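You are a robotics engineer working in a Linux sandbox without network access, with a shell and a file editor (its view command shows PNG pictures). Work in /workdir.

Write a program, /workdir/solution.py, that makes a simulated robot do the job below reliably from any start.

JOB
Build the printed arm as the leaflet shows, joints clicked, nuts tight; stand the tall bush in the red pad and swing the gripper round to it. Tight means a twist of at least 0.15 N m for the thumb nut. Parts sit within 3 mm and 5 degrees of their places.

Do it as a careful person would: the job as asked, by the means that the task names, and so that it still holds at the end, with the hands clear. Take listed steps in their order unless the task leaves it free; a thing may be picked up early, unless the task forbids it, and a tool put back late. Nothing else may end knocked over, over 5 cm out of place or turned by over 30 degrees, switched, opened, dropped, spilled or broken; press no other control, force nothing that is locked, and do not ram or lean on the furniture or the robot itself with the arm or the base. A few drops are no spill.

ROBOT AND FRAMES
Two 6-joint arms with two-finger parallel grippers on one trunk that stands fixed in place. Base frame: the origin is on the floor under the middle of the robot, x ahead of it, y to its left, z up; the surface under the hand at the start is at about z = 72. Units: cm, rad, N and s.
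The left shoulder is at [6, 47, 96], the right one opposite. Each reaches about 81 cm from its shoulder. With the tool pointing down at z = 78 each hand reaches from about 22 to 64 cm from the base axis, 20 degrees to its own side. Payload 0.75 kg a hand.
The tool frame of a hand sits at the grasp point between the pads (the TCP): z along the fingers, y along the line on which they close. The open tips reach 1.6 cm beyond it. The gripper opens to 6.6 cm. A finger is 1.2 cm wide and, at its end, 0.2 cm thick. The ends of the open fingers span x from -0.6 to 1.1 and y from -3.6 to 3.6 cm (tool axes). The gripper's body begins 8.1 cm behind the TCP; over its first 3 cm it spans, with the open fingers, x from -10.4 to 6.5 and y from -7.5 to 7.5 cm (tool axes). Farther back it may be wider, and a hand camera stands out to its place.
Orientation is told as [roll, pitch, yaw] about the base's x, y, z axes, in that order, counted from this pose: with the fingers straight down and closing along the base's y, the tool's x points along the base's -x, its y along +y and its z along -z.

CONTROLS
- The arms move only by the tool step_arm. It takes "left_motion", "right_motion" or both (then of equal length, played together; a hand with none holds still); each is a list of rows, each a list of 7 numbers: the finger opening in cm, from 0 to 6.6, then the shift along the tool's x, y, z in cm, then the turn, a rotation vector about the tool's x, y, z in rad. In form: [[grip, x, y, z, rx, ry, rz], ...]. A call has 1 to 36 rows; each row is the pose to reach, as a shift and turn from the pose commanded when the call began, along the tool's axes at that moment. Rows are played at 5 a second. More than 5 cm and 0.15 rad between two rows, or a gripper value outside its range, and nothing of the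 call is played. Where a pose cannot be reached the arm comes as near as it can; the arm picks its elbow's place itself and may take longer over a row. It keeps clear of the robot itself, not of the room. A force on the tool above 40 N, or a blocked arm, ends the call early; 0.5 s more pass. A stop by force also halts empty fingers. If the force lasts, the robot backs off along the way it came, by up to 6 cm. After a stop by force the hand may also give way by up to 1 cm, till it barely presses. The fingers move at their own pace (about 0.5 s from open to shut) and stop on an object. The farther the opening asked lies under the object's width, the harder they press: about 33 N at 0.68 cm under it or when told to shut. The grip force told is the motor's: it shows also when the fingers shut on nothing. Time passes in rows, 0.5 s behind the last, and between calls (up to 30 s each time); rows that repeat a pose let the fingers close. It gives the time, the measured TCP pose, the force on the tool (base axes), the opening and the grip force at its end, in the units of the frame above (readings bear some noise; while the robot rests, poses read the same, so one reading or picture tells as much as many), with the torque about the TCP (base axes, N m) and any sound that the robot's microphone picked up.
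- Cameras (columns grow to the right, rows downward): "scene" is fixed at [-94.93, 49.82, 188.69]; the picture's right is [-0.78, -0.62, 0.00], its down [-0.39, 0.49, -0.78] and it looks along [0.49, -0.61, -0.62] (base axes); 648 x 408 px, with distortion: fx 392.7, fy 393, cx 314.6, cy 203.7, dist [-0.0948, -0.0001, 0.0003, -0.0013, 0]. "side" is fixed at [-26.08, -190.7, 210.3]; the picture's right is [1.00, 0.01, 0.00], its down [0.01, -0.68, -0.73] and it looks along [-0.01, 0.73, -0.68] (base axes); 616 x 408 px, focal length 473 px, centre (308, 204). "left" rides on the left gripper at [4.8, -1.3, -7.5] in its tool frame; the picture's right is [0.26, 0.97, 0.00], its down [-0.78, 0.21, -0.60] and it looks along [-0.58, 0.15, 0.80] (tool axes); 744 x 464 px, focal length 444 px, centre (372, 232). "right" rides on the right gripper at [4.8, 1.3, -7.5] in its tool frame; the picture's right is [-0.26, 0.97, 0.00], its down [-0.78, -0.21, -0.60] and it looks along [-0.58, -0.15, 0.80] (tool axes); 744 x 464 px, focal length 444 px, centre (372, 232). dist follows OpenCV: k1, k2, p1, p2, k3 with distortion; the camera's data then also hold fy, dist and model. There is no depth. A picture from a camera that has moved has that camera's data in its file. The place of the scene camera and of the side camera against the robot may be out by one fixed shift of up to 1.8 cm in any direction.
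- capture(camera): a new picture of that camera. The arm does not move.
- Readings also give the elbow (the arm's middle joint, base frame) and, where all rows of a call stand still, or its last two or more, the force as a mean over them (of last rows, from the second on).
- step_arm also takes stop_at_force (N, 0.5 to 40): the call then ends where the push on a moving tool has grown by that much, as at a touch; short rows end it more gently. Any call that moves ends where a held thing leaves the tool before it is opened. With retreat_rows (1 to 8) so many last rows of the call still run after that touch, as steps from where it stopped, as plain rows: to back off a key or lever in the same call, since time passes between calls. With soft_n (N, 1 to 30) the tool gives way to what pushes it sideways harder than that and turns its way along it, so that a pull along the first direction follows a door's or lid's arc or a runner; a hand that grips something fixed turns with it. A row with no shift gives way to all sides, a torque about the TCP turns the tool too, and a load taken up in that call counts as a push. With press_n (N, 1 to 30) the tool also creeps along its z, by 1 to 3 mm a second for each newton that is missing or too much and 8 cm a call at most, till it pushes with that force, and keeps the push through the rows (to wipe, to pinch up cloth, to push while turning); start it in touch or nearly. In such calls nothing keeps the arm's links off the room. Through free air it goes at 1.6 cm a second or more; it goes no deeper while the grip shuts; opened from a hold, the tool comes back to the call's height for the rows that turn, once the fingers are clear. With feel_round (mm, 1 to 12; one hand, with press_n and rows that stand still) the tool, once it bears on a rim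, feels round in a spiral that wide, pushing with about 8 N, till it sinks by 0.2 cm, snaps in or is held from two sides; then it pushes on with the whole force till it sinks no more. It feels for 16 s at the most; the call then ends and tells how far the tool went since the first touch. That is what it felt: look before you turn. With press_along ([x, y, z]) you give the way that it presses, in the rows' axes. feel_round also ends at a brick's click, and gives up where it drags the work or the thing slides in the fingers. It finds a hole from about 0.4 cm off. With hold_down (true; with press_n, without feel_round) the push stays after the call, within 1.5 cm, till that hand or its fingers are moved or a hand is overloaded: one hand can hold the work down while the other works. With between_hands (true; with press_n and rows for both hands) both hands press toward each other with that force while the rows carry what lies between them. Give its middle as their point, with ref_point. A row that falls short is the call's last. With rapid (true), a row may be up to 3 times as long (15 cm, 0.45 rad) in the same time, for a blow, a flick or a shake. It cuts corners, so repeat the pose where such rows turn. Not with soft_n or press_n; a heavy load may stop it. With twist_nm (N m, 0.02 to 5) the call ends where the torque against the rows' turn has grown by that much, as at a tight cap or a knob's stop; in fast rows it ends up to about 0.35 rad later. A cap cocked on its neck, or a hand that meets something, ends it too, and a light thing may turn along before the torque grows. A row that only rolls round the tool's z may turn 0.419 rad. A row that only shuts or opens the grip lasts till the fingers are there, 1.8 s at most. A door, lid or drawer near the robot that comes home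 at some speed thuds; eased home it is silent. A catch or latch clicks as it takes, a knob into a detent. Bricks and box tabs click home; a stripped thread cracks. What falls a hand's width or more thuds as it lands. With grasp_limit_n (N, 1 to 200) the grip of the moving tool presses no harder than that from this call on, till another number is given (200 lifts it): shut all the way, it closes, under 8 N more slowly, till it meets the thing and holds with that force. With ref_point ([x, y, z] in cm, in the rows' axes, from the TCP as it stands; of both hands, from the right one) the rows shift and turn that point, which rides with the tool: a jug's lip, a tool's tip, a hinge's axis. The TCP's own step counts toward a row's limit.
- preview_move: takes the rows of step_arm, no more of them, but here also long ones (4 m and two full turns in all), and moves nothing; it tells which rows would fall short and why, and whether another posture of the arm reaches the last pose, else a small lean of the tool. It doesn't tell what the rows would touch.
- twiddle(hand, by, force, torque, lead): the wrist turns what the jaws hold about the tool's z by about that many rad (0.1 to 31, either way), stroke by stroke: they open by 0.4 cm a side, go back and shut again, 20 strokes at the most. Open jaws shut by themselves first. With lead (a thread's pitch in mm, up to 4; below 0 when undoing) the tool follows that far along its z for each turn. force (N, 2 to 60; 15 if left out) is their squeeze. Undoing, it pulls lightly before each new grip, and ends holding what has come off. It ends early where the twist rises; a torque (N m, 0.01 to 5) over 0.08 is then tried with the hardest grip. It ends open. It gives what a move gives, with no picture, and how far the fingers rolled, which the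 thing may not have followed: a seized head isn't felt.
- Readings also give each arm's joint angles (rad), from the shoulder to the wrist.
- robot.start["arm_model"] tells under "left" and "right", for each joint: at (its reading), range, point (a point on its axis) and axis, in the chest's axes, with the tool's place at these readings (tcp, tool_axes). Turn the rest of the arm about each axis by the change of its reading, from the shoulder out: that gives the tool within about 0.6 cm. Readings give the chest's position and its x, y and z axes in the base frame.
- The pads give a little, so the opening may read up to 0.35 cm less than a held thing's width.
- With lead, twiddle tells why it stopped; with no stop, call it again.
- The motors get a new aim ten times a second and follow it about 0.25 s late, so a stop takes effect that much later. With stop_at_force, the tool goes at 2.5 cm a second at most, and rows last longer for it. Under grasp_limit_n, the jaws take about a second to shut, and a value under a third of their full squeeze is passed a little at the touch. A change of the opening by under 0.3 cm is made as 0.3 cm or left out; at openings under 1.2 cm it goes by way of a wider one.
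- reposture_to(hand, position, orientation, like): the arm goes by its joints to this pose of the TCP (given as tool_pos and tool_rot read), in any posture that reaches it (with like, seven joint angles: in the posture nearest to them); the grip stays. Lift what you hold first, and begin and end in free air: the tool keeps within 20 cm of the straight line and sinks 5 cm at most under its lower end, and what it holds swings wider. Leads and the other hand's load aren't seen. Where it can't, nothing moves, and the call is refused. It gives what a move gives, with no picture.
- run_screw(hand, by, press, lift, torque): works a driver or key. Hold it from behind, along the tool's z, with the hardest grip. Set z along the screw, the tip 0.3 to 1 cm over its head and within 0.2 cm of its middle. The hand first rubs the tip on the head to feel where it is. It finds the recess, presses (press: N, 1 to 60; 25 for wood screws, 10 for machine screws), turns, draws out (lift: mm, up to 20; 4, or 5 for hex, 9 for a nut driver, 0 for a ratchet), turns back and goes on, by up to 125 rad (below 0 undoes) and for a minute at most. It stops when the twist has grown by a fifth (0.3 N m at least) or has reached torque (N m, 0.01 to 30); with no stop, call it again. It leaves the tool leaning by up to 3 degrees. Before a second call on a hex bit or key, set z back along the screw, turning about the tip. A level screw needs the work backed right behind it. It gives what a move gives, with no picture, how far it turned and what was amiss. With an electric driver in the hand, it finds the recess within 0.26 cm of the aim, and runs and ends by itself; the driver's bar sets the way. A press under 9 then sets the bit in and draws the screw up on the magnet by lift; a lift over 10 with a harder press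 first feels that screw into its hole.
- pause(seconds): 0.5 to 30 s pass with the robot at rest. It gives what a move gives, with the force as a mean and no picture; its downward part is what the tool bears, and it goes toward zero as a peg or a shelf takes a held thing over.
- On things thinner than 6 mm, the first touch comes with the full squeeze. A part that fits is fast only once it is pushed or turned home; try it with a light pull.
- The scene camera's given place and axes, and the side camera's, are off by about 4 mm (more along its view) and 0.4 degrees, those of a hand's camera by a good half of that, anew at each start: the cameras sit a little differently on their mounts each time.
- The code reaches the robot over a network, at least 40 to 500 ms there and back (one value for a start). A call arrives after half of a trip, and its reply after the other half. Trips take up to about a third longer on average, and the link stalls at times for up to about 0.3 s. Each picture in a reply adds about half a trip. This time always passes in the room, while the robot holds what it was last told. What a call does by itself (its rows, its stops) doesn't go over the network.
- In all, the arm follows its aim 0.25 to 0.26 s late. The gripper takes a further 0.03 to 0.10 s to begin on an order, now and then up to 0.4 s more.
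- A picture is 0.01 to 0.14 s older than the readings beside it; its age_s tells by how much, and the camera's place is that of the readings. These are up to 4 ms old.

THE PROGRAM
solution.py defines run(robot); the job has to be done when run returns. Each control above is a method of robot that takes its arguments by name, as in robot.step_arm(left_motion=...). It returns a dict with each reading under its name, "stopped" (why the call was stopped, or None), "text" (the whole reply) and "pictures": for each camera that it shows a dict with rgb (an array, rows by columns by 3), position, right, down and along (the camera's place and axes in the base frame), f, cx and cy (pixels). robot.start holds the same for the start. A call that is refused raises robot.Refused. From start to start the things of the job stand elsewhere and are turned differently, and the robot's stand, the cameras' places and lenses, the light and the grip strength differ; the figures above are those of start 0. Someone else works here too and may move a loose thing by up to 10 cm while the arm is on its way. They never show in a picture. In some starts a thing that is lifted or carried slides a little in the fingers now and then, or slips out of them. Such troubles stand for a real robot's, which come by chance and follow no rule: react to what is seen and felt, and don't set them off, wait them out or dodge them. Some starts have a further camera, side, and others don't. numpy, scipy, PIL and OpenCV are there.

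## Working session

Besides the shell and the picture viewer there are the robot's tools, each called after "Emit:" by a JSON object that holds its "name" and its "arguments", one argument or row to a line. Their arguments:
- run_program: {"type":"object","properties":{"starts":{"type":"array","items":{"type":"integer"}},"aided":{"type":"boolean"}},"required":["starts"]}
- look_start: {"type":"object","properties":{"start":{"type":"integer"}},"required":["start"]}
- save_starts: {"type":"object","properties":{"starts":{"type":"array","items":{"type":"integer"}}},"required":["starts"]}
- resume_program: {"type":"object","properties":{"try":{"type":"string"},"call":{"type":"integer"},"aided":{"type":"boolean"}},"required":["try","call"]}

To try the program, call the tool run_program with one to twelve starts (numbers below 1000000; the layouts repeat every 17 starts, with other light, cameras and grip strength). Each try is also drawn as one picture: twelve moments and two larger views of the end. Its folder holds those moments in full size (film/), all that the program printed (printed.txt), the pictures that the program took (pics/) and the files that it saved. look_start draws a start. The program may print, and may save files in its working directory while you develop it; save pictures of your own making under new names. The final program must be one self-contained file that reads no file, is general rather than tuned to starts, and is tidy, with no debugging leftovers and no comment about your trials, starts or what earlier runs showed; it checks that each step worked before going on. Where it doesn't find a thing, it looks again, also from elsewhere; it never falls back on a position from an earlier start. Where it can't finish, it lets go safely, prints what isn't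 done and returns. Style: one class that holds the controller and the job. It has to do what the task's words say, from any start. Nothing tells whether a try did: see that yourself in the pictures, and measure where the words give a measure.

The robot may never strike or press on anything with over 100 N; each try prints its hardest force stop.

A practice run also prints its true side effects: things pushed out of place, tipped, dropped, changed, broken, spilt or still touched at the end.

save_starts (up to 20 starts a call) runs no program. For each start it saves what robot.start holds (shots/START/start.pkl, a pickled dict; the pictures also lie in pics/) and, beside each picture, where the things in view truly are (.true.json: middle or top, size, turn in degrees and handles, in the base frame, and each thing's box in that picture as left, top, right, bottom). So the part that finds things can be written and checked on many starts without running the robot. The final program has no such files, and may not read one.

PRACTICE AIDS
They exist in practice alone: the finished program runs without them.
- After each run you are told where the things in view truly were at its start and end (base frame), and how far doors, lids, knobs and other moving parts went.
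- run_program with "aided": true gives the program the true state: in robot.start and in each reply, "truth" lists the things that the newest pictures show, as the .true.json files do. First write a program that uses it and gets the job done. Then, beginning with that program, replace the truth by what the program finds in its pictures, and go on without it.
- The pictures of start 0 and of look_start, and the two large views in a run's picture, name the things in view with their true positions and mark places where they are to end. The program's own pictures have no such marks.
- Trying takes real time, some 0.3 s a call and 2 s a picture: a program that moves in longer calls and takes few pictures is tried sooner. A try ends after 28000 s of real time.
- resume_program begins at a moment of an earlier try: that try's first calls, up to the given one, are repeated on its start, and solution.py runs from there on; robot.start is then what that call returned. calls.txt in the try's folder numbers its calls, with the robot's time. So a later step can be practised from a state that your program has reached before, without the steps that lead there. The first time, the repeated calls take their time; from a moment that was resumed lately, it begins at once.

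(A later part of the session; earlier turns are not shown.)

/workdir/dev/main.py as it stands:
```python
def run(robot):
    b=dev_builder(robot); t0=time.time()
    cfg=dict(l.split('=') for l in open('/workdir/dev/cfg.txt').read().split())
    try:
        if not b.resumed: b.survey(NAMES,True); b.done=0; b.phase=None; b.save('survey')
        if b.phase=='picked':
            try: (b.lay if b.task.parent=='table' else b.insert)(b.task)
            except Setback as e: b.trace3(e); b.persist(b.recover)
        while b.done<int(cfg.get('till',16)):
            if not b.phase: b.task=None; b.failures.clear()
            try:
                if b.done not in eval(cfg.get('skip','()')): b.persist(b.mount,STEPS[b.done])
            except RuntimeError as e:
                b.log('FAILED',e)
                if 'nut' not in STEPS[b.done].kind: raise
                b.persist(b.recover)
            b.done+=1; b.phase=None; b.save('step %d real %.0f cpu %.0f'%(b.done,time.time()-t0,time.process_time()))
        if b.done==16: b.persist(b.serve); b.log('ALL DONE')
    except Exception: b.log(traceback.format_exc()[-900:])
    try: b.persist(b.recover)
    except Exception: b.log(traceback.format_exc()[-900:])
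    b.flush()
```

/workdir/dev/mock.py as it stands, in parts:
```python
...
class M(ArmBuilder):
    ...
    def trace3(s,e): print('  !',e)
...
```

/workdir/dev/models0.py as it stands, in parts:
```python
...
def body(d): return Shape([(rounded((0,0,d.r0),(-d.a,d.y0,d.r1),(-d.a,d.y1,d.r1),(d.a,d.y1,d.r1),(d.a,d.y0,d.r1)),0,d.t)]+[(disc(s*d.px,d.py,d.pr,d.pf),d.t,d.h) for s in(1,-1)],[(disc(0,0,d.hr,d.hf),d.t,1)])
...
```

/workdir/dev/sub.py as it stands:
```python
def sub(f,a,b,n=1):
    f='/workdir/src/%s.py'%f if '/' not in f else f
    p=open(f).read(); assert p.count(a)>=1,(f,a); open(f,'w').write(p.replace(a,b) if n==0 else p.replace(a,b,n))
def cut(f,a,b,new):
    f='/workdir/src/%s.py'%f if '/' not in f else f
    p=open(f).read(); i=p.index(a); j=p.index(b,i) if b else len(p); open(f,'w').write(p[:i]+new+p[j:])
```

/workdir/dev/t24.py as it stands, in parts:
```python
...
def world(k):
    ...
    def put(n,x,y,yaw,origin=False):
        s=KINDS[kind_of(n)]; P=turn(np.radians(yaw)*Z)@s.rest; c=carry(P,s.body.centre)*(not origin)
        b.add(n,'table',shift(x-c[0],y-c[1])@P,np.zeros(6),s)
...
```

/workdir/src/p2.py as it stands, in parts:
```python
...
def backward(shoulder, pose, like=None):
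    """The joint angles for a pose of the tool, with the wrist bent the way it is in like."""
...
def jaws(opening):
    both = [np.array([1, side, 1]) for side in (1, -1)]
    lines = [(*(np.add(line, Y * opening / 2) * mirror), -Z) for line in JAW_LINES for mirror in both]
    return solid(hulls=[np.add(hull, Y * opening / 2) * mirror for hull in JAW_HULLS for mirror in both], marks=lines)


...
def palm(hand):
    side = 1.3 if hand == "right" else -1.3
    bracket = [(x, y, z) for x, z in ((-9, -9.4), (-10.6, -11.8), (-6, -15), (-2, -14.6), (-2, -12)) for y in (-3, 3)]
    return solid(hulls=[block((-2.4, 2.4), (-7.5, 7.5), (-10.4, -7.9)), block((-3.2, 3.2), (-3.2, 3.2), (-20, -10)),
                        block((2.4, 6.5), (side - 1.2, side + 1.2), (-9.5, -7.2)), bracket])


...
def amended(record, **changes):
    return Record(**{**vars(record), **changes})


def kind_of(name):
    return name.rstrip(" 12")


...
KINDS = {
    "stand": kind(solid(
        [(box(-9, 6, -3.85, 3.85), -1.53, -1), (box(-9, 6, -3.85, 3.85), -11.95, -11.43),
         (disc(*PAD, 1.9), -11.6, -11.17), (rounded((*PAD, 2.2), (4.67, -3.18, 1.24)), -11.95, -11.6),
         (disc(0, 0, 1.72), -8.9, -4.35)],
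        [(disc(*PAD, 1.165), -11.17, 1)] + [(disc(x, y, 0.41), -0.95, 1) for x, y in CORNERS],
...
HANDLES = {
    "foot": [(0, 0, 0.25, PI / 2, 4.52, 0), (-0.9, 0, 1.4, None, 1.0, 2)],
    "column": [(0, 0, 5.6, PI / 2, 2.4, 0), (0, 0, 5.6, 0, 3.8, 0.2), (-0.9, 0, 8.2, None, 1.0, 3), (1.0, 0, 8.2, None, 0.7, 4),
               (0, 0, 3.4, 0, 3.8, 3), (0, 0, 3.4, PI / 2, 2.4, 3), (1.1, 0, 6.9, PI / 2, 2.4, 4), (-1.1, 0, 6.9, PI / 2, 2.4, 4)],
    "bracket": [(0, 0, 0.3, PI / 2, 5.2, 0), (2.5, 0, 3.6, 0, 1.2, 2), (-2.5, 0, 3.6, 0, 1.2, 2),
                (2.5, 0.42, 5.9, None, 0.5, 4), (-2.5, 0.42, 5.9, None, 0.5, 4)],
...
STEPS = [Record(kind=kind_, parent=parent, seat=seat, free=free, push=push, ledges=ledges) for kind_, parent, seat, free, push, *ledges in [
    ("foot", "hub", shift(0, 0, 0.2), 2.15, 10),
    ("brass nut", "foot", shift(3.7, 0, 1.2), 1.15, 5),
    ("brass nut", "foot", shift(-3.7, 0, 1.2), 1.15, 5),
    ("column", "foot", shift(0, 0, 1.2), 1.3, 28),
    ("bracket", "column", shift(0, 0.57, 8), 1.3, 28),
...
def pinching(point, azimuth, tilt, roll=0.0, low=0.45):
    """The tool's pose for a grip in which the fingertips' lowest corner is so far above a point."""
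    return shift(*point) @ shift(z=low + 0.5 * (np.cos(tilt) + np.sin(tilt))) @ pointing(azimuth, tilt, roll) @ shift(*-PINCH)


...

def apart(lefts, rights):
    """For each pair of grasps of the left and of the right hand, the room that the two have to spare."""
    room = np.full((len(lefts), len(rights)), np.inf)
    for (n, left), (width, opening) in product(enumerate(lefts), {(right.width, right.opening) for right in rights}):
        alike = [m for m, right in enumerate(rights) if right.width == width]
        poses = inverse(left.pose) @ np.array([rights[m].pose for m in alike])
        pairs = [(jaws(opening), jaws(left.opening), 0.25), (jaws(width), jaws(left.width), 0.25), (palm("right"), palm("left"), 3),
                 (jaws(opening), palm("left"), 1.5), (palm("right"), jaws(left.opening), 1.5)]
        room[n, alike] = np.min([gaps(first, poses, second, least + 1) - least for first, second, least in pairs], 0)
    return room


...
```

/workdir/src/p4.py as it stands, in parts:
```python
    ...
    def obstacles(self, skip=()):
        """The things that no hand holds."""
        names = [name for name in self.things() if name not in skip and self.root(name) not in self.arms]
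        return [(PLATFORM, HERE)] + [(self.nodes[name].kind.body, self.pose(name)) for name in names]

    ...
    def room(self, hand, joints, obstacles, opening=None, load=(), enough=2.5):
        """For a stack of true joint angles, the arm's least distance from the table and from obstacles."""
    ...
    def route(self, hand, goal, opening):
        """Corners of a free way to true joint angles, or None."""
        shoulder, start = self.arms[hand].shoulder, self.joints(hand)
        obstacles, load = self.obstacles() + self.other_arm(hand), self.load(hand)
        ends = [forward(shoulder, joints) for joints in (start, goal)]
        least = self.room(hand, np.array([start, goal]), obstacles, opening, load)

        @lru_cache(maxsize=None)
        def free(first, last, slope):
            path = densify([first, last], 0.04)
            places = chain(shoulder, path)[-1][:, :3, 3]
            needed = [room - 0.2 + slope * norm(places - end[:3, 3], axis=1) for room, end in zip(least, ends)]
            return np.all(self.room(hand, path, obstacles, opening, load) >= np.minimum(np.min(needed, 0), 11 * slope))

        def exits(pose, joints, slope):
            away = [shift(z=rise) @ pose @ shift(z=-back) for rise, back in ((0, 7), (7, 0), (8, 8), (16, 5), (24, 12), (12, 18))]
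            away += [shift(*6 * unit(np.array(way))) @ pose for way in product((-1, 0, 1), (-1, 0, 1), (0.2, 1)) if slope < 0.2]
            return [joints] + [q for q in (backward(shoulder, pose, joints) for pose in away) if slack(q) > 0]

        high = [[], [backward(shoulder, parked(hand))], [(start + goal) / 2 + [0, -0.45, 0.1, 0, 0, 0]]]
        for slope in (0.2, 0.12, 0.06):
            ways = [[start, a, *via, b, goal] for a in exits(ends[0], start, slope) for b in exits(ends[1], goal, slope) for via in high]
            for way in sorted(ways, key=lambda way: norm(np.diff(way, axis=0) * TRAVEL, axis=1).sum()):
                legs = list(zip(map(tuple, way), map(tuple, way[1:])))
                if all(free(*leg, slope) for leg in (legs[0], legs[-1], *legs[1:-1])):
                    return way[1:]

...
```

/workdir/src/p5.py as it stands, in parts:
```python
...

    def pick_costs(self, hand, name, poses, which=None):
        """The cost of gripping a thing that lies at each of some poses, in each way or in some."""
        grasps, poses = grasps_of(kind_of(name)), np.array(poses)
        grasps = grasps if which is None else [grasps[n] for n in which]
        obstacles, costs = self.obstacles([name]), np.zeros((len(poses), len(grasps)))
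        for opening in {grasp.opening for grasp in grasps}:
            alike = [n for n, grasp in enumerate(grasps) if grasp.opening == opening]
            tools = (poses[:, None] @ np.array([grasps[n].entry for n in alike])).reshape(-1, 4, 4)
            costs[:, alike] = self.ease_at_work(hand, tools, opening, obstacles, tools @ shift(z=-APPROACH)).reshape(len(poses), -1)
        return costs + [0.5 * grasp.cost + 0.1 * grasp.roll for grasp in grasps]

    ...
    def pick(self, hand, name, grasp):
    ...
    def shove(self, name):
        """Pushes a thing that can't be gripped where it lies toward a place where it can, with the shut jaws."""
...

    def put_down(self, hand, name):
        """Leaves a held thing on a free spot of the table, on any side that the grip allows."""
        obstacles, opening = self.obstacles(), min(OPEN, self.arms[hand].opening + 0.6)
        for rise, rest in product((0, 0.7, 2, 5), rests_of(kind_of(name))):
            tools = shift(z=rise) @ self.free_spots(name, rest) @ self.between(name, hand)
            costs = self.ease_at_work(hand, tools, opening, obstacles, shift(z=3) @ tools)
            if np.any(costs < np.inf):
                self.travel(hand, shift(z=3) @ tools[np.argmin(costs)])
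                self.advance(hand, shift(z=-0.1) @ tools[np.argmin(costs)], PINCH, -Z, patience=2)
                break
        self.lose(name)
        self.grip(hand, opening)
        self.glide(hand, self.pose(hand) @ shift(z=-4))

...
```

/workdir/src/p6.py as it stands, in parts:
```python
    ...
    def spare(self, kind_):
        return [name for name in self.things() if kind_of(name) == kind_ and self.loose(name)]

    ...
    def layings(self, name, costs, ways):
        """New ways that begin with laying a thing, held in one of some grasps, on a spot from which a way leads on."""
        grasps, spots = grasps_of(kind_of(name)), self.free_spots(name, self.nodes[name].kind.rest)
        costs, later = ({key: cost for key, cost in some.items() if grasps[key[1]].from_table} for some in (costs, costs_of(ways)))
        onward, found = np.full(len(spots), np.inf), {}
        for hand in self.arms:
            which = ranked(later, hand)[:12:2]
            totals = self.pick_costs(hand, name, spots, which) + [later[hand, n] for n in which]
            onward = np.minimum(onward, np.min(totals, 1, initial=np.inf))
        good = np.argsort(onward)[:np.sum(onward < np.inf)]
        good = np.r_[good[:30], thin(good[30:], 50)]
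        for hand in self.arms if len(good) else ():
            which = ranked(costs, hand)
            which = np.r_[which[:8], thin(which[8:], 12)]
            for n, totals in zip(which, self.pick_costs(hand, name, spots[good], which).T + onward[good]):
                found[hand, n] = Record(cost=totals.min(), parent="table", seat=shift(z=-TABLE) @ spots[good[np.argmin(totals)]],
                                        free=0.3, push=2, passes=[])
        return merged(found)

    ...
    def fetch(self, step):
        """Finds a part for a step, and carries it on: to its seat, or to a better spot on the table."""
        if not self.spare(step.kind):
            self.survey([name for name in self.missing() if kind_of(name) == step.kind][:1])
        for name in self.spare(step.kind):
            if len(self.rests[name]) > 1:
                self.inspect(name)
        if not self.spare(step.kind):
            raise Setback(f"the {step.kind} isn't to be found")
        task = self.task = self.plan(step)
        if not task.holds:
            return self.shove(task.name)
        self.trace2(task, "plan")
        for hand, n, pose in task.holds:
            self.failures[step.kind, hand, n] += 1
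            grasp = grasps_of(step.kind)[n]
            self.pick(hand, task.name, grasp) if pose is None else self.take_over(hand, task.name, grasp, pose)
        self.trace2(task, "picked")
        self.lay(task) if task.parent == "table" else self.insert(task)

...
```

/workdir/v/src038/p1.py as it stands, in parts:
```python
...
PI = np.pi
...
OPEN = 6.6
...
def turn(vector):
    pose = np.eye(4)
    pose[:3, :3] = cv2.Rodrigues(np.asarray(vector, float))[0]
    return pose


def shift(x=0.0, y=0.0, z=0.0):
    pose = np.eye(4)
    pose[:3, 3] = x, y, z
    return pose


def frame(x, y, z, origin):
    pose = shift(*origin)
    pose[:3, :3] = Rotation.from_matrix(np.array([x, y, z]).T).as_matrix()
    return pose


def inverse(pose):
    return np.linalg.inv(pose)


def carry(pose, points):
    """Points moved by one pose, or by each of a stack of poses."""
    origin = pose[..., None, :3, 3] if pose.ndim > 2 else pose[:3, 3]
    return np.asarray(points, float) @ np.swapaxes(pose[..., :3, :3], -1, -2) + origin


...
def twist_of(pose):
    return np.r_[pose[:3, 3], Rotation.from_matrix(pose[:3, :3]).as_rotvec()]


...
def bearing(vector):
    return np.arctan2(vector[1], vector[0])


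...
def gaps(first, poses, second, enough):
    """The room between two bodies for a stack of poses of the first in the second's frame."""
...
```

```bash
cd /workdir/dev; cat > e3.py <<'E'
from sub import *
cut('p2','''@lru_cache(maxsize=None)
def grasps_of(kind_):''','''def apart(''','''def grasps_at(kind_, handle, bearings=18, tilts=(0, 10, 20, 28, 35, 42, 48, 55, 62, 70, 80)):
    """The ways to hold a thing by a handle, each with the tool's pose in the thing's frame."""
    body, (x, y, low, closing, width, cost, *rolled) = KINDS[kind_].body, handle
    azimuths = np.arange(bearings) * 2 * PI / bearings if closing is None else (closing + PI / 2, closing - PI / 2)
    ways = list(product(azimuths, np.radians(tilts), (0, PI)))
    poses = turn(sum(rolled) * Y) @ np.array([pinching((x, y, 0), *way, low) for way in ways])
    clear = gaps(jaws(round(width + 0.3, 1)), poses, body, 0.1) > 0.06
    clear &= np.minimum(gaps(palm("left"), poses, body, 0.7), gaps(palm("right"), poses, body, 0.7)) > 0.6
    opening = min(OPEN, width + 1.4)
    lowest = carry(KINDS[kind_].rest @ poses, np.r_[jaws(opening).corners, palm("left").corners])[..., 2].min(1)
    return [Record(pose=pose, entry=pose, width=width, cost=cost, tilt=tilt, roll=roll, opening=opening, from_table=height > 0.05)
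            for pose, (_, tilt, roll), good, height in zip(poses, ways, clear, lowest) if good]


@lru_cache(maxsize=None)
def grasps_of(kind_):
    """The usual ways to hold a thing; the last are from below."""
    _, y, _, closing, width, *_ = HANDLES[kind_][0]
    top = KINDS[kind_].body.pieces[0][:, 2].max()
    below = [(0, y, low - top, closing and PI - closing, width, 5, PI) for low in (0.2, 0.65) if kind_ not in ("column", "motor")]
    return [grasp for handle in HANDLES[kind_] + below for grasp in grasps_at(kind_, handle)]


@lru_cache(maxsize=None)
def far_grasps(kind_):
    """Finely graded ways to take a thing by a round handle; jaws that enter off centre draw it over as they shut."""
    return [amended(grasp, entry=grasp.pose @ shift(y=side * (OPEN - grasp.opening) / 2), opening=OPEN if side else grasp.opening)
            for handle in HANDLES[kind_] if handle[3] is None
            for grasp in grasps_at(kind_, handle, 120, np.arange(40, 63, 1.5)) for side in (-1, 0, 1)]


''')
sub('p5','''    def pick_costs(self, hand, name, poses, which=None):
        """The cost of gripping a thing that lies at each of some poses, in each way or in some."""
        grasps, poses = grasps_of(kind_of(name)), np.array(poses)
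        grasps = grasps if which is None else [grasps[n] for n in which]
''','''    def pick_costs(self, hand, name, poses, grasps=None):
        """The cost of gripping a thing that lies at each of some poses, in each of the usual ways or of others."""
        grasps, poses = grasps_of(kind_of(name)) if grasps is None else grasps, np.array(poses)
''')
sub('p6','self.pick_costs(hand, name, spots, which)','self.pick_costs(hand, name, spots, [grasps[n] for n in which])')
sub('p6','self.pick_costs(hand, name, spots[good], which)','self.pick_costs(hand, name, spots[good], [grasps[n] for n in which])')
sub('p5','''    def put_down(''','''    def dislodge(self, name):
        """Gets a thing out of a place where no usual grip reaches it."""
        grasps = far_grasps(kind_of(name))
        cost, hand, n = min(((cost, hand, n) for hand in self.arms for n, cost in enumerate(self.pick_costs(hand, name, [self.pose(name)], grasps)[0])),
                            default=[np.inf] * 3)
        if cost == np.inf:
            return self.shove(name)
        self.trace3("far grasp %s %s %.1f t%.0f r%.0f %s" % (name, hand, cost, np.degrees(grasps[n].tilt), grasps[n].roll, twist_of(inverse(grasps[n].pose) @ grasps[n].entry)[1]))
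        self.pick(hand, name, grasps[n])
        self.put_down(hand, name)

    def put_down(''')
sub('p6','return self.shove(task.name)','return self.dislodge(task.name)')
E
python e3.py; cat > t51.py <<'E'
from t24 import *
b=world(16)
for s in STEPS[:3]: b.put(b.spare(s.kind)[0],s.parent,s.seat,np.zeros(6))
t=time.time(); G=far_grasps('column'); print(len(G),time.time()-t)
P=b.pose('column'); obs=b.obstacles(['column']); h='right'; sh=b.arms[h].shoulder
for bend in (0,-0.02,0.02,0.04):
  b.state[b.arms[h].errors][1]=bend
  c=b.pick_costs(h,'column',[P],G)[0]; print(bend,time.time()-t,(c<np.inf).sum())
  for n in np.argsort(c)[:3]:
    g=G[n]; T=P@g.entry; J=np.array([backward(sh,T@shift(z=-d)) for d in (0,1.3,6)])
    print(c[n].round(1),round(np.degrees(g.tilt),1),round(np.degrees(bearing(T[:3,2]))),g.roll>0,twist_of(inverse(g.pose)@g.entry)[1].round(1),b.room(h,J,obs,g.opening),J[0])
E
python t51.py
```

```text
15384 0.9079158306121826
0 1.5103347301483154 0
inf 40.0 -127 False -2.1 [-0.52 -0.33  0.65] [ 0.7   1.35  0.21 -0.19  2.26  2.85]
inf 40.0 -127 False 0.0 [ 0.08 -0.03  0.95] [ 0.68  1.35  0.21 -0.2   2.25  2.82]
inf 40.0 -127 False 2.1 [0.77 0.63 1.3 ] [ 0.66  1.35  0.21 -0.22  2.25  2.79]
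-0.02 2.011338472366333 0
inf 40.0 -127 False -2.1 [-0.52 -0.33  0.65] [ 0.7   1.35  0.21 -0.19  2.26  2.85]
inf 40.0 -127 False 0.0 [ 0.08 -0.03  0.95] [ 0.68  1.35  0.21 -0.2   2.25  2.82]
inf 40.0 -127 False 2.1 [0.77 0.63 1.3 ] [ 0.66  1.35  0.21 -0.22  2.25  2.79]
0.02 2.8218514919281006 0
inf 40.0 -127 False -2.1 [-0.52 -0.33  0.65] [ 0.7   1.35  0.21 -0.19  2.26  2.85]
inf 40.0 -127 False 0.0 [ 0.08 -0.03  0.95] [ 0.68  1.35  0.21 -0.2   2.25  2.82]
inf 40.0 -127 False 2.1 [0.77 0.63 1.3 ] [ 0.66  1.35  0.21 -0.22  2.25  2.79]
0.04 3.7081711292266846 0
inf 40.0 -127 False -2.1 [-0.52 -0.33  0.65] [ 0.7   1.35  0.21 -0.19  2.26  2.85]
inf 40.0 -127 False 0.0 [ 0.08 -0.03  0.95] [ 0.68  1.35  0.21 -0.2   2.25  2.82]
inf 40.0 -127 False 2.1 [0.77 0.63 1.3 ] [ 0.66  1.35  0.21 -0.22  2.25  2.79]
```

```bash
cd /workdir; ls; wc -l src/*.py dev/harness.py dev/main.py; cat dev/resume.txt dev/cfg.txt; cat mk.sh
```

```text
__pycache__
crop.py
dev
lab.py
mk.sh
mont.py
pics
runs
shots
solution.py
src
start0
v
   476 src/p1.py
   351 src/p2.py
   322 src/p3.py
   227 src/p4.py
   293 src/p5.py
   591 src/p6.py
    77 dev/harness.py
    22 dev/main.py
  2359 total
till=16
#!/bin/bash
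# mk.sh extra... : builds solution.py from src + extras
cd /workdir; cat src/p[0-9].py "$@" > solution.py; python -c "import ast;ast.parse(open('solution.py').read())"; wc -l solution.py
```

```bash
cd /workdir; cat src/p5.py
```

```text
    # -------------------------------------------------------------- finding things

    def missing(self):
        return [name for name in NAMES if name not in self.things()]

    def scan(self, view):
        """Tracks what a picture shows, and searches it for what is missing."""
        if not self.arms[view.hand].calibrated:
            self.calibrate(view)
        self.study(view, ["stand"])
        if "stand" not in self.nodes:
            self.search(view, ["stand"])
        if "stand" in self.nodes and self.missing():
            self.search(view, self.missing())

    def survey(self, wanted, thorough=False):
        """Looks over the table till the wanted things are found, each round from other sides."""
        for lap, (swing, reach) in enumerate(((0, 36), (0.5, 40), (-0.4, 32))):
            for hand, side in (("right", -1), ("left", 1)):
                for x, y, azimuth, tilt in SURVEY:
                    if not set(wanted) & set(self.missing()) and (lap or not thorough):
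                        return
                    pose = self.facing(hand, np.array([x, side * y, TABLE]), reach, pointing(-side * (azimuth + swing), tilt))
                    if self.ease(hand, [pose])[0] < np.inf:
                        with suppress(Setback):
                            self.park(OTHER[hand])
                            self.travel(hand, pose, OPEN)
                            self.scan(self.snap(hand))

    def inspect(self, name):
        """Tells from several near views on which side a fallen thing lies."""
        sort, rests = self.nodes[name].kind, self.rests[name]
        point, merits, views = carry(self.pose(name), sort.body.centre), np.zeros(len(rests)), 0
        for hand in sorted(self.arms, key=lambda hand: norm(point - self.arms[hand].shoulder)):
            radial = bearing(point - self.arms[hand].shoulder)
            tools = np.array([self.facing(hand, point, 15 + 2 * sort.body.radius, pointing(radial + swing, tilt), 130)
                              for swing in np.linspace(-1.5, 1.5, 7) for tilt in (-0.2, 0.1)])
            for tool in thin(tools[self.ease(hand, tools) < np.inf], 4 - views) if views < 4 else ():
                self.park(OTHER[hand])
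                self.travel(hand, tool, OPEN)
                self.nodes[name].lost, view, views = True, self.snap(hand), views + 1
                self.study(view)
                found = [result for result in self.sightings(view, sort, rests)
                         if norm(carry(self.pose(view.camera) @ result.pose, sort.body.centre) - point) < 2]
                merits += [max([0] + [(result.score - GOOD) * np.sqrt(len(result.edges)) for result in found if result.rest is rest])
                           for rest in rests]
                self.nodes[name].lost = False
        if merits.any():
            self.trace3("inspected %s %s" % (name, merits.round(1)))
            self.rests[name], self.nodes[name].lost = [rests[np.argmax(merits)]], True
            self.search(view, [name])
            self.survey([name])

    # -------------------------------------------------------------- planning

    def ease(self, hand, poses, opening=OPEN, obstacles=None, least=1.5, spare=0.0):
        """A cost for each pose of the tool; infinite where it is out of reach, without the least room,
        or without so much bend to spare in elbow and wrist."""
        shoulder, obstacles = self.arms[hand].shoulder, self.obstacles() if obstacles is None else obstacles
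        poses, bend = np.array(poses), self.bend(hand, STRETCHED)
        reached = norm(carry(poses, [-HAND * Z])[:, 0] - shoulder, axis=1) < UPPER_ARM + FOREARM
        joints, costs = np.zeros((len(poses), 6)), np.full(len(poses), np.inf)
        for n in np.flatnonzero(reached):
            joints[n] = backward(shoulder, poses[n])
            reading = joints[n] - bend
            if slack(reading) > 0.02 and slack(reading - spare * BENDS) > 0:
                costs[n] = 0.25 / (slack(reading) + 0.1) + 25 * max(0, 0.95 - reading[2]) ** 2
        good = np.flatnonzero(costs < np.inf)
        if len(good):
            room = self.room(hand, joints[good], obstacles, opening)
            costs[good] += np.where(room > least, 0.6 / np.maximum(room, 0.01), np.inf)
        return costs

    def ease_at_work(self, hand, tools, opening, obstacles, away):
        """Like ease, for a hand whose fingertips have to come very near things; away are the poses that it comes from."""
        costs = np.zeros(len(tools))
        for weight, poses, least in ((0.2, tools, 0.05), (0.8, tools @ shift(z=-1.3), 0.3), (0.3, away, 0.3)):
            good = costs < np.inf
            if good.any():
                costs[good] += weight * self.ease(hand, poses[good], opening, obstacles, least)
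        return costs

    def pick_costs(self, hand, name, poses, grasps=None):
        """The cost of gripping a thing that lies at each of some poses, in each of the usual ways or of others."""
        grasps, poses = grasps_of(kind_of(name)) if grasps is None else grasps, np.array(poses)
        obstacles, costs = self.obstacles([name]), np.zeros((len(poses), len(grasps)))
        for opening in {grasp.opening for grasp in grasps}:
            alike = [n for n, grasp in enumerate(grasps) if grasp.opening == opening]
            tools = (poses[:, None] @ np.array([grasps[n].entry for n in alike])).reshape(-1, 4, 4)
            costs[:, alike] = self.ease_at_work(hand, tools, opening, obstacles, tools @ shift(z=-APPROACH)).reshape(len(poses), -1)
        return costs + [0.5 * grasp.cost + 0.1 * grasp.roll for grasp in grasps]

    def seat_costs(self, hand, name, seat, free):
        """For each way to hold a thing, the least cost of seating it, and the seat's turn for that."""
        grasps, turns = grasps_of(kind_of(name)), twins(kind_of(name))
        obstacles, up = self.obstacles([name]), seat[:3, 2]
        costs = np.full((len(grasps), len(turns)), np.inf)
        for width in {grasp.width for grasp in grasps if grasp.cost < 3}:
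            which = [n for n, grasp in enumerate(grasps) if grasp.width == width and grasp.cost < 3]
            tools = np.array([seat @ twin @ grasps[n].pose for n in which for twin in turns])
            _, first, again = np.unique(tools.round(3) + 0.0, axis=0, return_index=True, return_inverse=True)
            cost = self.ease_at_work(hand, tools[first], width + 0.4, obstacles, shift(*(free + HOVER) * up) @ tools[first])
            costs[which] = cost[again.ravel()].reshape(len(which), -1)
        costs += np.array([grasp.cost + 0.3 * grasp.roll for grasp in grasps])[:, None]
        return costs.min(1), [turns[n] for n in costs.argmin(1)]

    def outlook(self, hand, name, others):
        """A pose from which a hand's camera best tells how a thing stands to others."""
        poses = {thing: self.pose(thing) for thing in (name, *others)}
        point = poses[name][:3, 3]
        radial = bearing(point - self.arms[hand].shoulder)
        tools = np.array([self.facing(hand, point, reach, pointing(radial + swing, tilt, roll), 190)
                          for swing in np.linspace(-1.5, 1.5, 11) for reach in (16, 22)
                          for tilt, roll in ((0.15, 0), (0.5, 0), (0.85, 0), (1.0, PI), (1.45, PI))])
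        costs = self.ease(hand, tools, least=2.2)
        good = np.flatnonzero(costs < np.inf)
        joints = np.array([backward(self.arms[hand].shoulder, tools[n]) for n in good]).reshape(-1, 6)
        good = good[self.room(hand, joints, self.other_arm(hand), OPEN, enough=4.5) > 4] if len(good) else good
        prior = inverse(self.doubt_between(others[0], name) + 1e-8 * np.eye(6))
        view, best = self.arms[hand].view, (np.inf, None)
        for n in good:
            camera, infos = tools[n] @ self.nodes[hand + " camera"].local, []
            for thing, pose in poses.items():
                seen = inverse(camera) @ pose
                edges = self.shown(view, self.nodes[thing].kind.body, seen, self.blockers(camera, hand, thing), 120)
                axes = adjoint(inverse(pose) @ poses[name])
                info = information(seen, edges, edge_terms(view, seen, edges)[2], 0.5)[0] if len(edges) > 12 else 0 * prior
                infos.append(axes.T @ info @ axes + np.eye(6))
            doubt = inverse(0.3 * prior + inverse(inverse(infos[0]) + inverse(sum(infos[1:]))))
            cost = np.sqrt(np.diag(doubt) @ [1, 1, 0.3, 2, 2, 4]) + 0.004 * costs[n]
            best = min(best, (cost, n), key=lambda entry: entry[0])
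        return None if best[1] is None else tools[best[1]]

    # -------------------------------------------------------------- taking things up

    def confirm(self, hand, name):
        """Whether a thing is seen where it was; a thing that looks much alike both ways round is tried both ways."""
        view, node = self.snap(hand), self.nodes[name]
        if kind_of(name) in ("foot", "column", "bracket"):
            results = [self.track(view, name, [0.1, 0.1, 0, 0, 0, 0.03], start) for start in (HERE, turn(PI * Z))]
            if all(results) and results[1].score > results[0].score + 0.01:
                self.put(name, "table", self.between("table", name) @ turn(PI * Z), np.zeros(6))
                self.skid(name, 0.2)
        score = self.study(view, [name]).get(name, 0)
        if score < 0.8 * node.kind.score:
            node.lost = True
            self.search(view, self.missing())
            return False
        return True

    def close_on(self, hand, name, grasp):
        """From in front of a thing, moves in and shuts the jaws on it."""
        arm = self.arms[hand]
        self.glide(hand, self.pose(name) @ grasp.entry @ shift(z=-1.6), grip=grasp.opening)
        if self.look(hand, [name]).get(name, 1) < 0.2 and self.loose(name) or self.nodes[name].lost:
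            self.nodes[name].lost = True
            raise Setback(f"the {kind_of(name)} is gone from its place")
        tool = self.pose(name) @ grasp.entry
        self.advance(hand, tool, PINCH, tool[:3, 2], patience=2)
        self.grip(hand, 0)
        if abs(arm.opening - grasp.width + 0.15) > 0.4:
            self.grip(hand, grasp.opening)
            self.glide(hand, self.pose(hand) @ shift(z=-APPROACH))
            if self.loose(name):
                self.skid(name, 0.3)
            raise Setback(f"the jaws missed the {kind_of(name)}")

    def hold(self, hand, name, grasp):
        """Takes in that a thing is now held in a grasp."""
        self.arms[hand].width, self.nodes[name].score = self.arms[hand].opening, 0.0
        self.attach(name, hand)
        pinch = grasp.pose @ shift(*PINCH)
        self.loosen(name, [0.08, 0.3, 0.08, 0.05, 0.04, 0.05], pinch)
        rows = adjoint(inverse(pinch))[[1, 3, 5]] / [[0.04], [0.02], [0.02]]
        self.learn(hand, name, inverse(grasp.pose), rows.T @ rows)

    def lift(self, hand):
        """Takes a held thing off the table by the straight way that keeps farthest from all others."""
        pose, shares = self.pose(hand), np.linspace(0.25, 1, 4)

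        def room(goal):
            joints = along(self.arms[hand].shoulder, [blend(pose, goal, share) for share in shares], self.joints(hand))
            return min(1.2, *self.room(hand, joints, self.obstacles(), load=self.load(hand)) / shares) - 5 * (slack(joints[-1]) < 0)

        self.glide(hand, max((shift(z=rise) @ pose @ shift(z=-back) for rise, back in ((3, 0), (2, 3), (1, 6), (0.4, 6))), key=room))

    def pick(self, hand, name, grasp):
        tool = self.pose(name) @ grasp.entry
        self.park(OTHER[hand])
        self.travel(hand, tool @ shift(z=-APPROACH), OPEN)
        if not self.confirm(hand, name) or norm(self.pose(name) @ grasp.entry - tool) > 1.5:
            raise Setback(f"the {kind_of(name)} has been moved")
        self.close_on(hand, name, grasp)
        self.hold(hand, name, grasp)
        self.lift(hand)
        self.check_hold(hand, name)

    def take_over(self, hand, name, grasp, pose):
        """Has the other hand bring a thing to a pose in the air, and takes it from there."""
        giver = OTHER[hand]
        self.park(hand)
        self.travel(giver, pose @ self.between(name, giver))
        self.check_hold(giver, name)
        self.travel(hand, self.pose(name) @ grasp.pose @ shift(z=-APPROACH), OPEN, insist=False)
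        self.look(hand, [name])
        self.close_on(hand, name, grasp)
        self.hold(hand, name, grasp)
        self.grip(giver, min(OPEN, self.arms[giver].opening + 1.4))
        self.glide(giver, self.pose(giver) @ shift(z=-APPROACH))
        self.check_hold(hand, name)
        self.look(giver, [name])

    def check_hold(self, hand, name):
        """Looks where a held thing sits in the jaws now."""
        view, node, pinch = self.snap(hand), self.nodes[name], self.between(name, hand) @ shift(*PINCH)
        self.loosen(name, [0.03, 0.01, 0.03, 0.004, 0.015, 0.004], pinch)
        result = self.track(view, name)
        if result and result.score < max(0.85 * node.score, 0.75 * node.kind.score):
            self.loosen(name, [0.25, 0.02, 0.25, 0.02, 0.12, 0.02], pinch)
        node.score = self.study(view, [name]).get(name, 0)

    def shove(self, name):
        """Pushes a thing that can't be gripped where it lies toward a place where it can, with the shut jaws."""
        body, pose, obstacles = self.nodes[name].kind.body, self.pose(name), self.obstacles([name])
        middle, plans = np.r_[carry(pose, body.pieces[0]).mean(0)[:2], TABLE], []
        tools = np.array([pinching(middle, *way, low=0.35) for way in product(np.arange(12) * PI / 6, (0, 0.3, 0.6, 0.9), (0, PI))])
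        for angle, length in product(bearing(self.pose("stand")[:3, 0]) + np.arange(12) * PI / 6, (3.5, 6)):
            way = np.array([np.cos(angle), np.sin(angle), 0])
            poses = np.array([shift(*share * length * way) @ pose for share in (0, 0.15, 0.5, 1)])
            room = np.min([gaps(body, inverse(place) @ poses, other, 3) for other, place in obstacles], 0)
            if room.min() > min(room[0] - 0.15, 0.5):
                behind = np.max((middle - carry(pose, body.corners)) @ way) + 1.0
                starts = shift(*-behind * way) @ tools
                later = min(20, *(self.pick_costs(hand, name, poses[-1:]).min() for hand in self.arms)) - room[-1]
                for hand in self.arms:
                    costs = sum(self.ease(hand, shift(z=rise) @ starts, 0, None, 0.15) for rise in (0, 2))
                    costs += sum(self.ease(hand, shift(*share * (length + 0.7) * way) @ starts, 0, obstacles, 0.15) for share in (0.5, 1))
                    plans.append((later + 0.3 * (costs.min() + length) + self.failures[angle], hand, starts[np.argmin(costs)], angle, way, length))
        cost, hand, tool, angle, way, length = min(plans, key=lambda plan: plan[0], default=[np.inf] * 6)
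        if cost == np.inf:
            raise RuntimeError(f"no way to hold the {kind_of(name)}")
        self.trace3("shove %s %s %.1f %s %s %s" % (name, hand, cost, way, length, tool[:3, 2]))
        self.failures[angle] += 3
        self.park(OTHER[hand])
        self.travel(hand, shift(z=2) @ tool, 0)
        self.look(hand, [name])
        if norm(self.pose(name) - pose) < 1 and not self.nodes[name].lost:
            tool = self.pose(name) @ inverse(pose) @ tool
            self.advance(hand, tool, TIP, -Z, patience=2)
            self.advance(hand, shift(*(length + 0.7) * way) @ tool, TIP, way)
            self.glide(hand, shift(*-0.5 * way) @ self.pose(hand))
            self.glide(hand, shift(z=2) @ self.pose(hand))
            self.nodes[name].lost = True

    def dislodge(self, name):
        """Gets a thing out of a place where no usual grip reaches it."""
        grasps = far_grasps(kind_of(name))
        cost, hand, n = min(((cost, hand, n) for hand in self.arms for n, cost in enumerate(self.pick_costs(hand, name, [self.pose(name)], grasps)[0])),
                            default=[np.inf] * 3)
        if cost == np.inf:
            return self.shove(name)
        self.trace3("far grasp %s %s %.1f t%.0f r%.0f %s" % (name, hand, cost, np.degrees(grasps[n].tilt), grasps[n].roll, twist_of(inverse(grasps[n].pose) @ grasps[n].entry)[1]))
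        self.pick(hand, name, grasps[n])
        self.put_down(hand, name)

    def put_down(self, hand, name):
        """Leaves a held thing on a free spot of the table, on any side that the grip allows."""
        obstacles, opening = self.obstacles(), min(OPEN, self.arms[hand].opening + 0.6)
        for rise, rest in product((0, 0.7, 2, 5), rests_of(kind_of(name))):
            tools = shift(z=rise) @ self.free_spots(name, rest) @ self.between(name, hand)
            costs = self.ease_at_work(hand, tools, opening, obstacles, shift(z=3) @ tools)
            if np.any(costs < np.inf):
                self.travel(hand, shift(z=3) @ tools[np.argmin(costs)])
                self.advance(hand, shift(z=-0.1) @ tools[np.argmin(costs)], PINCH, -Z, patience=2)
                break
        self.lose(name)
        self.grip(hand, opening)
        self.glide(hand, self.pose(hand) @ shift(z=-4))

    def recover(self):
        """Frees both hands and parks them."""
        for hand, arm in self.arms.items():
            if arm.grip == 0 and not self.held(hand):
                self.grip(hand, min(OPEN, arm.opening + 1))
                self.glide(hand, self.pose(hand) @ shift(z=-4))
        for hand in self.arms:
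            for name in self.held(hand):
                self.put_down(hand, name)
        with suppress(Setback):
            self.park("left")
        self.park("right")
        self.park("left")
```

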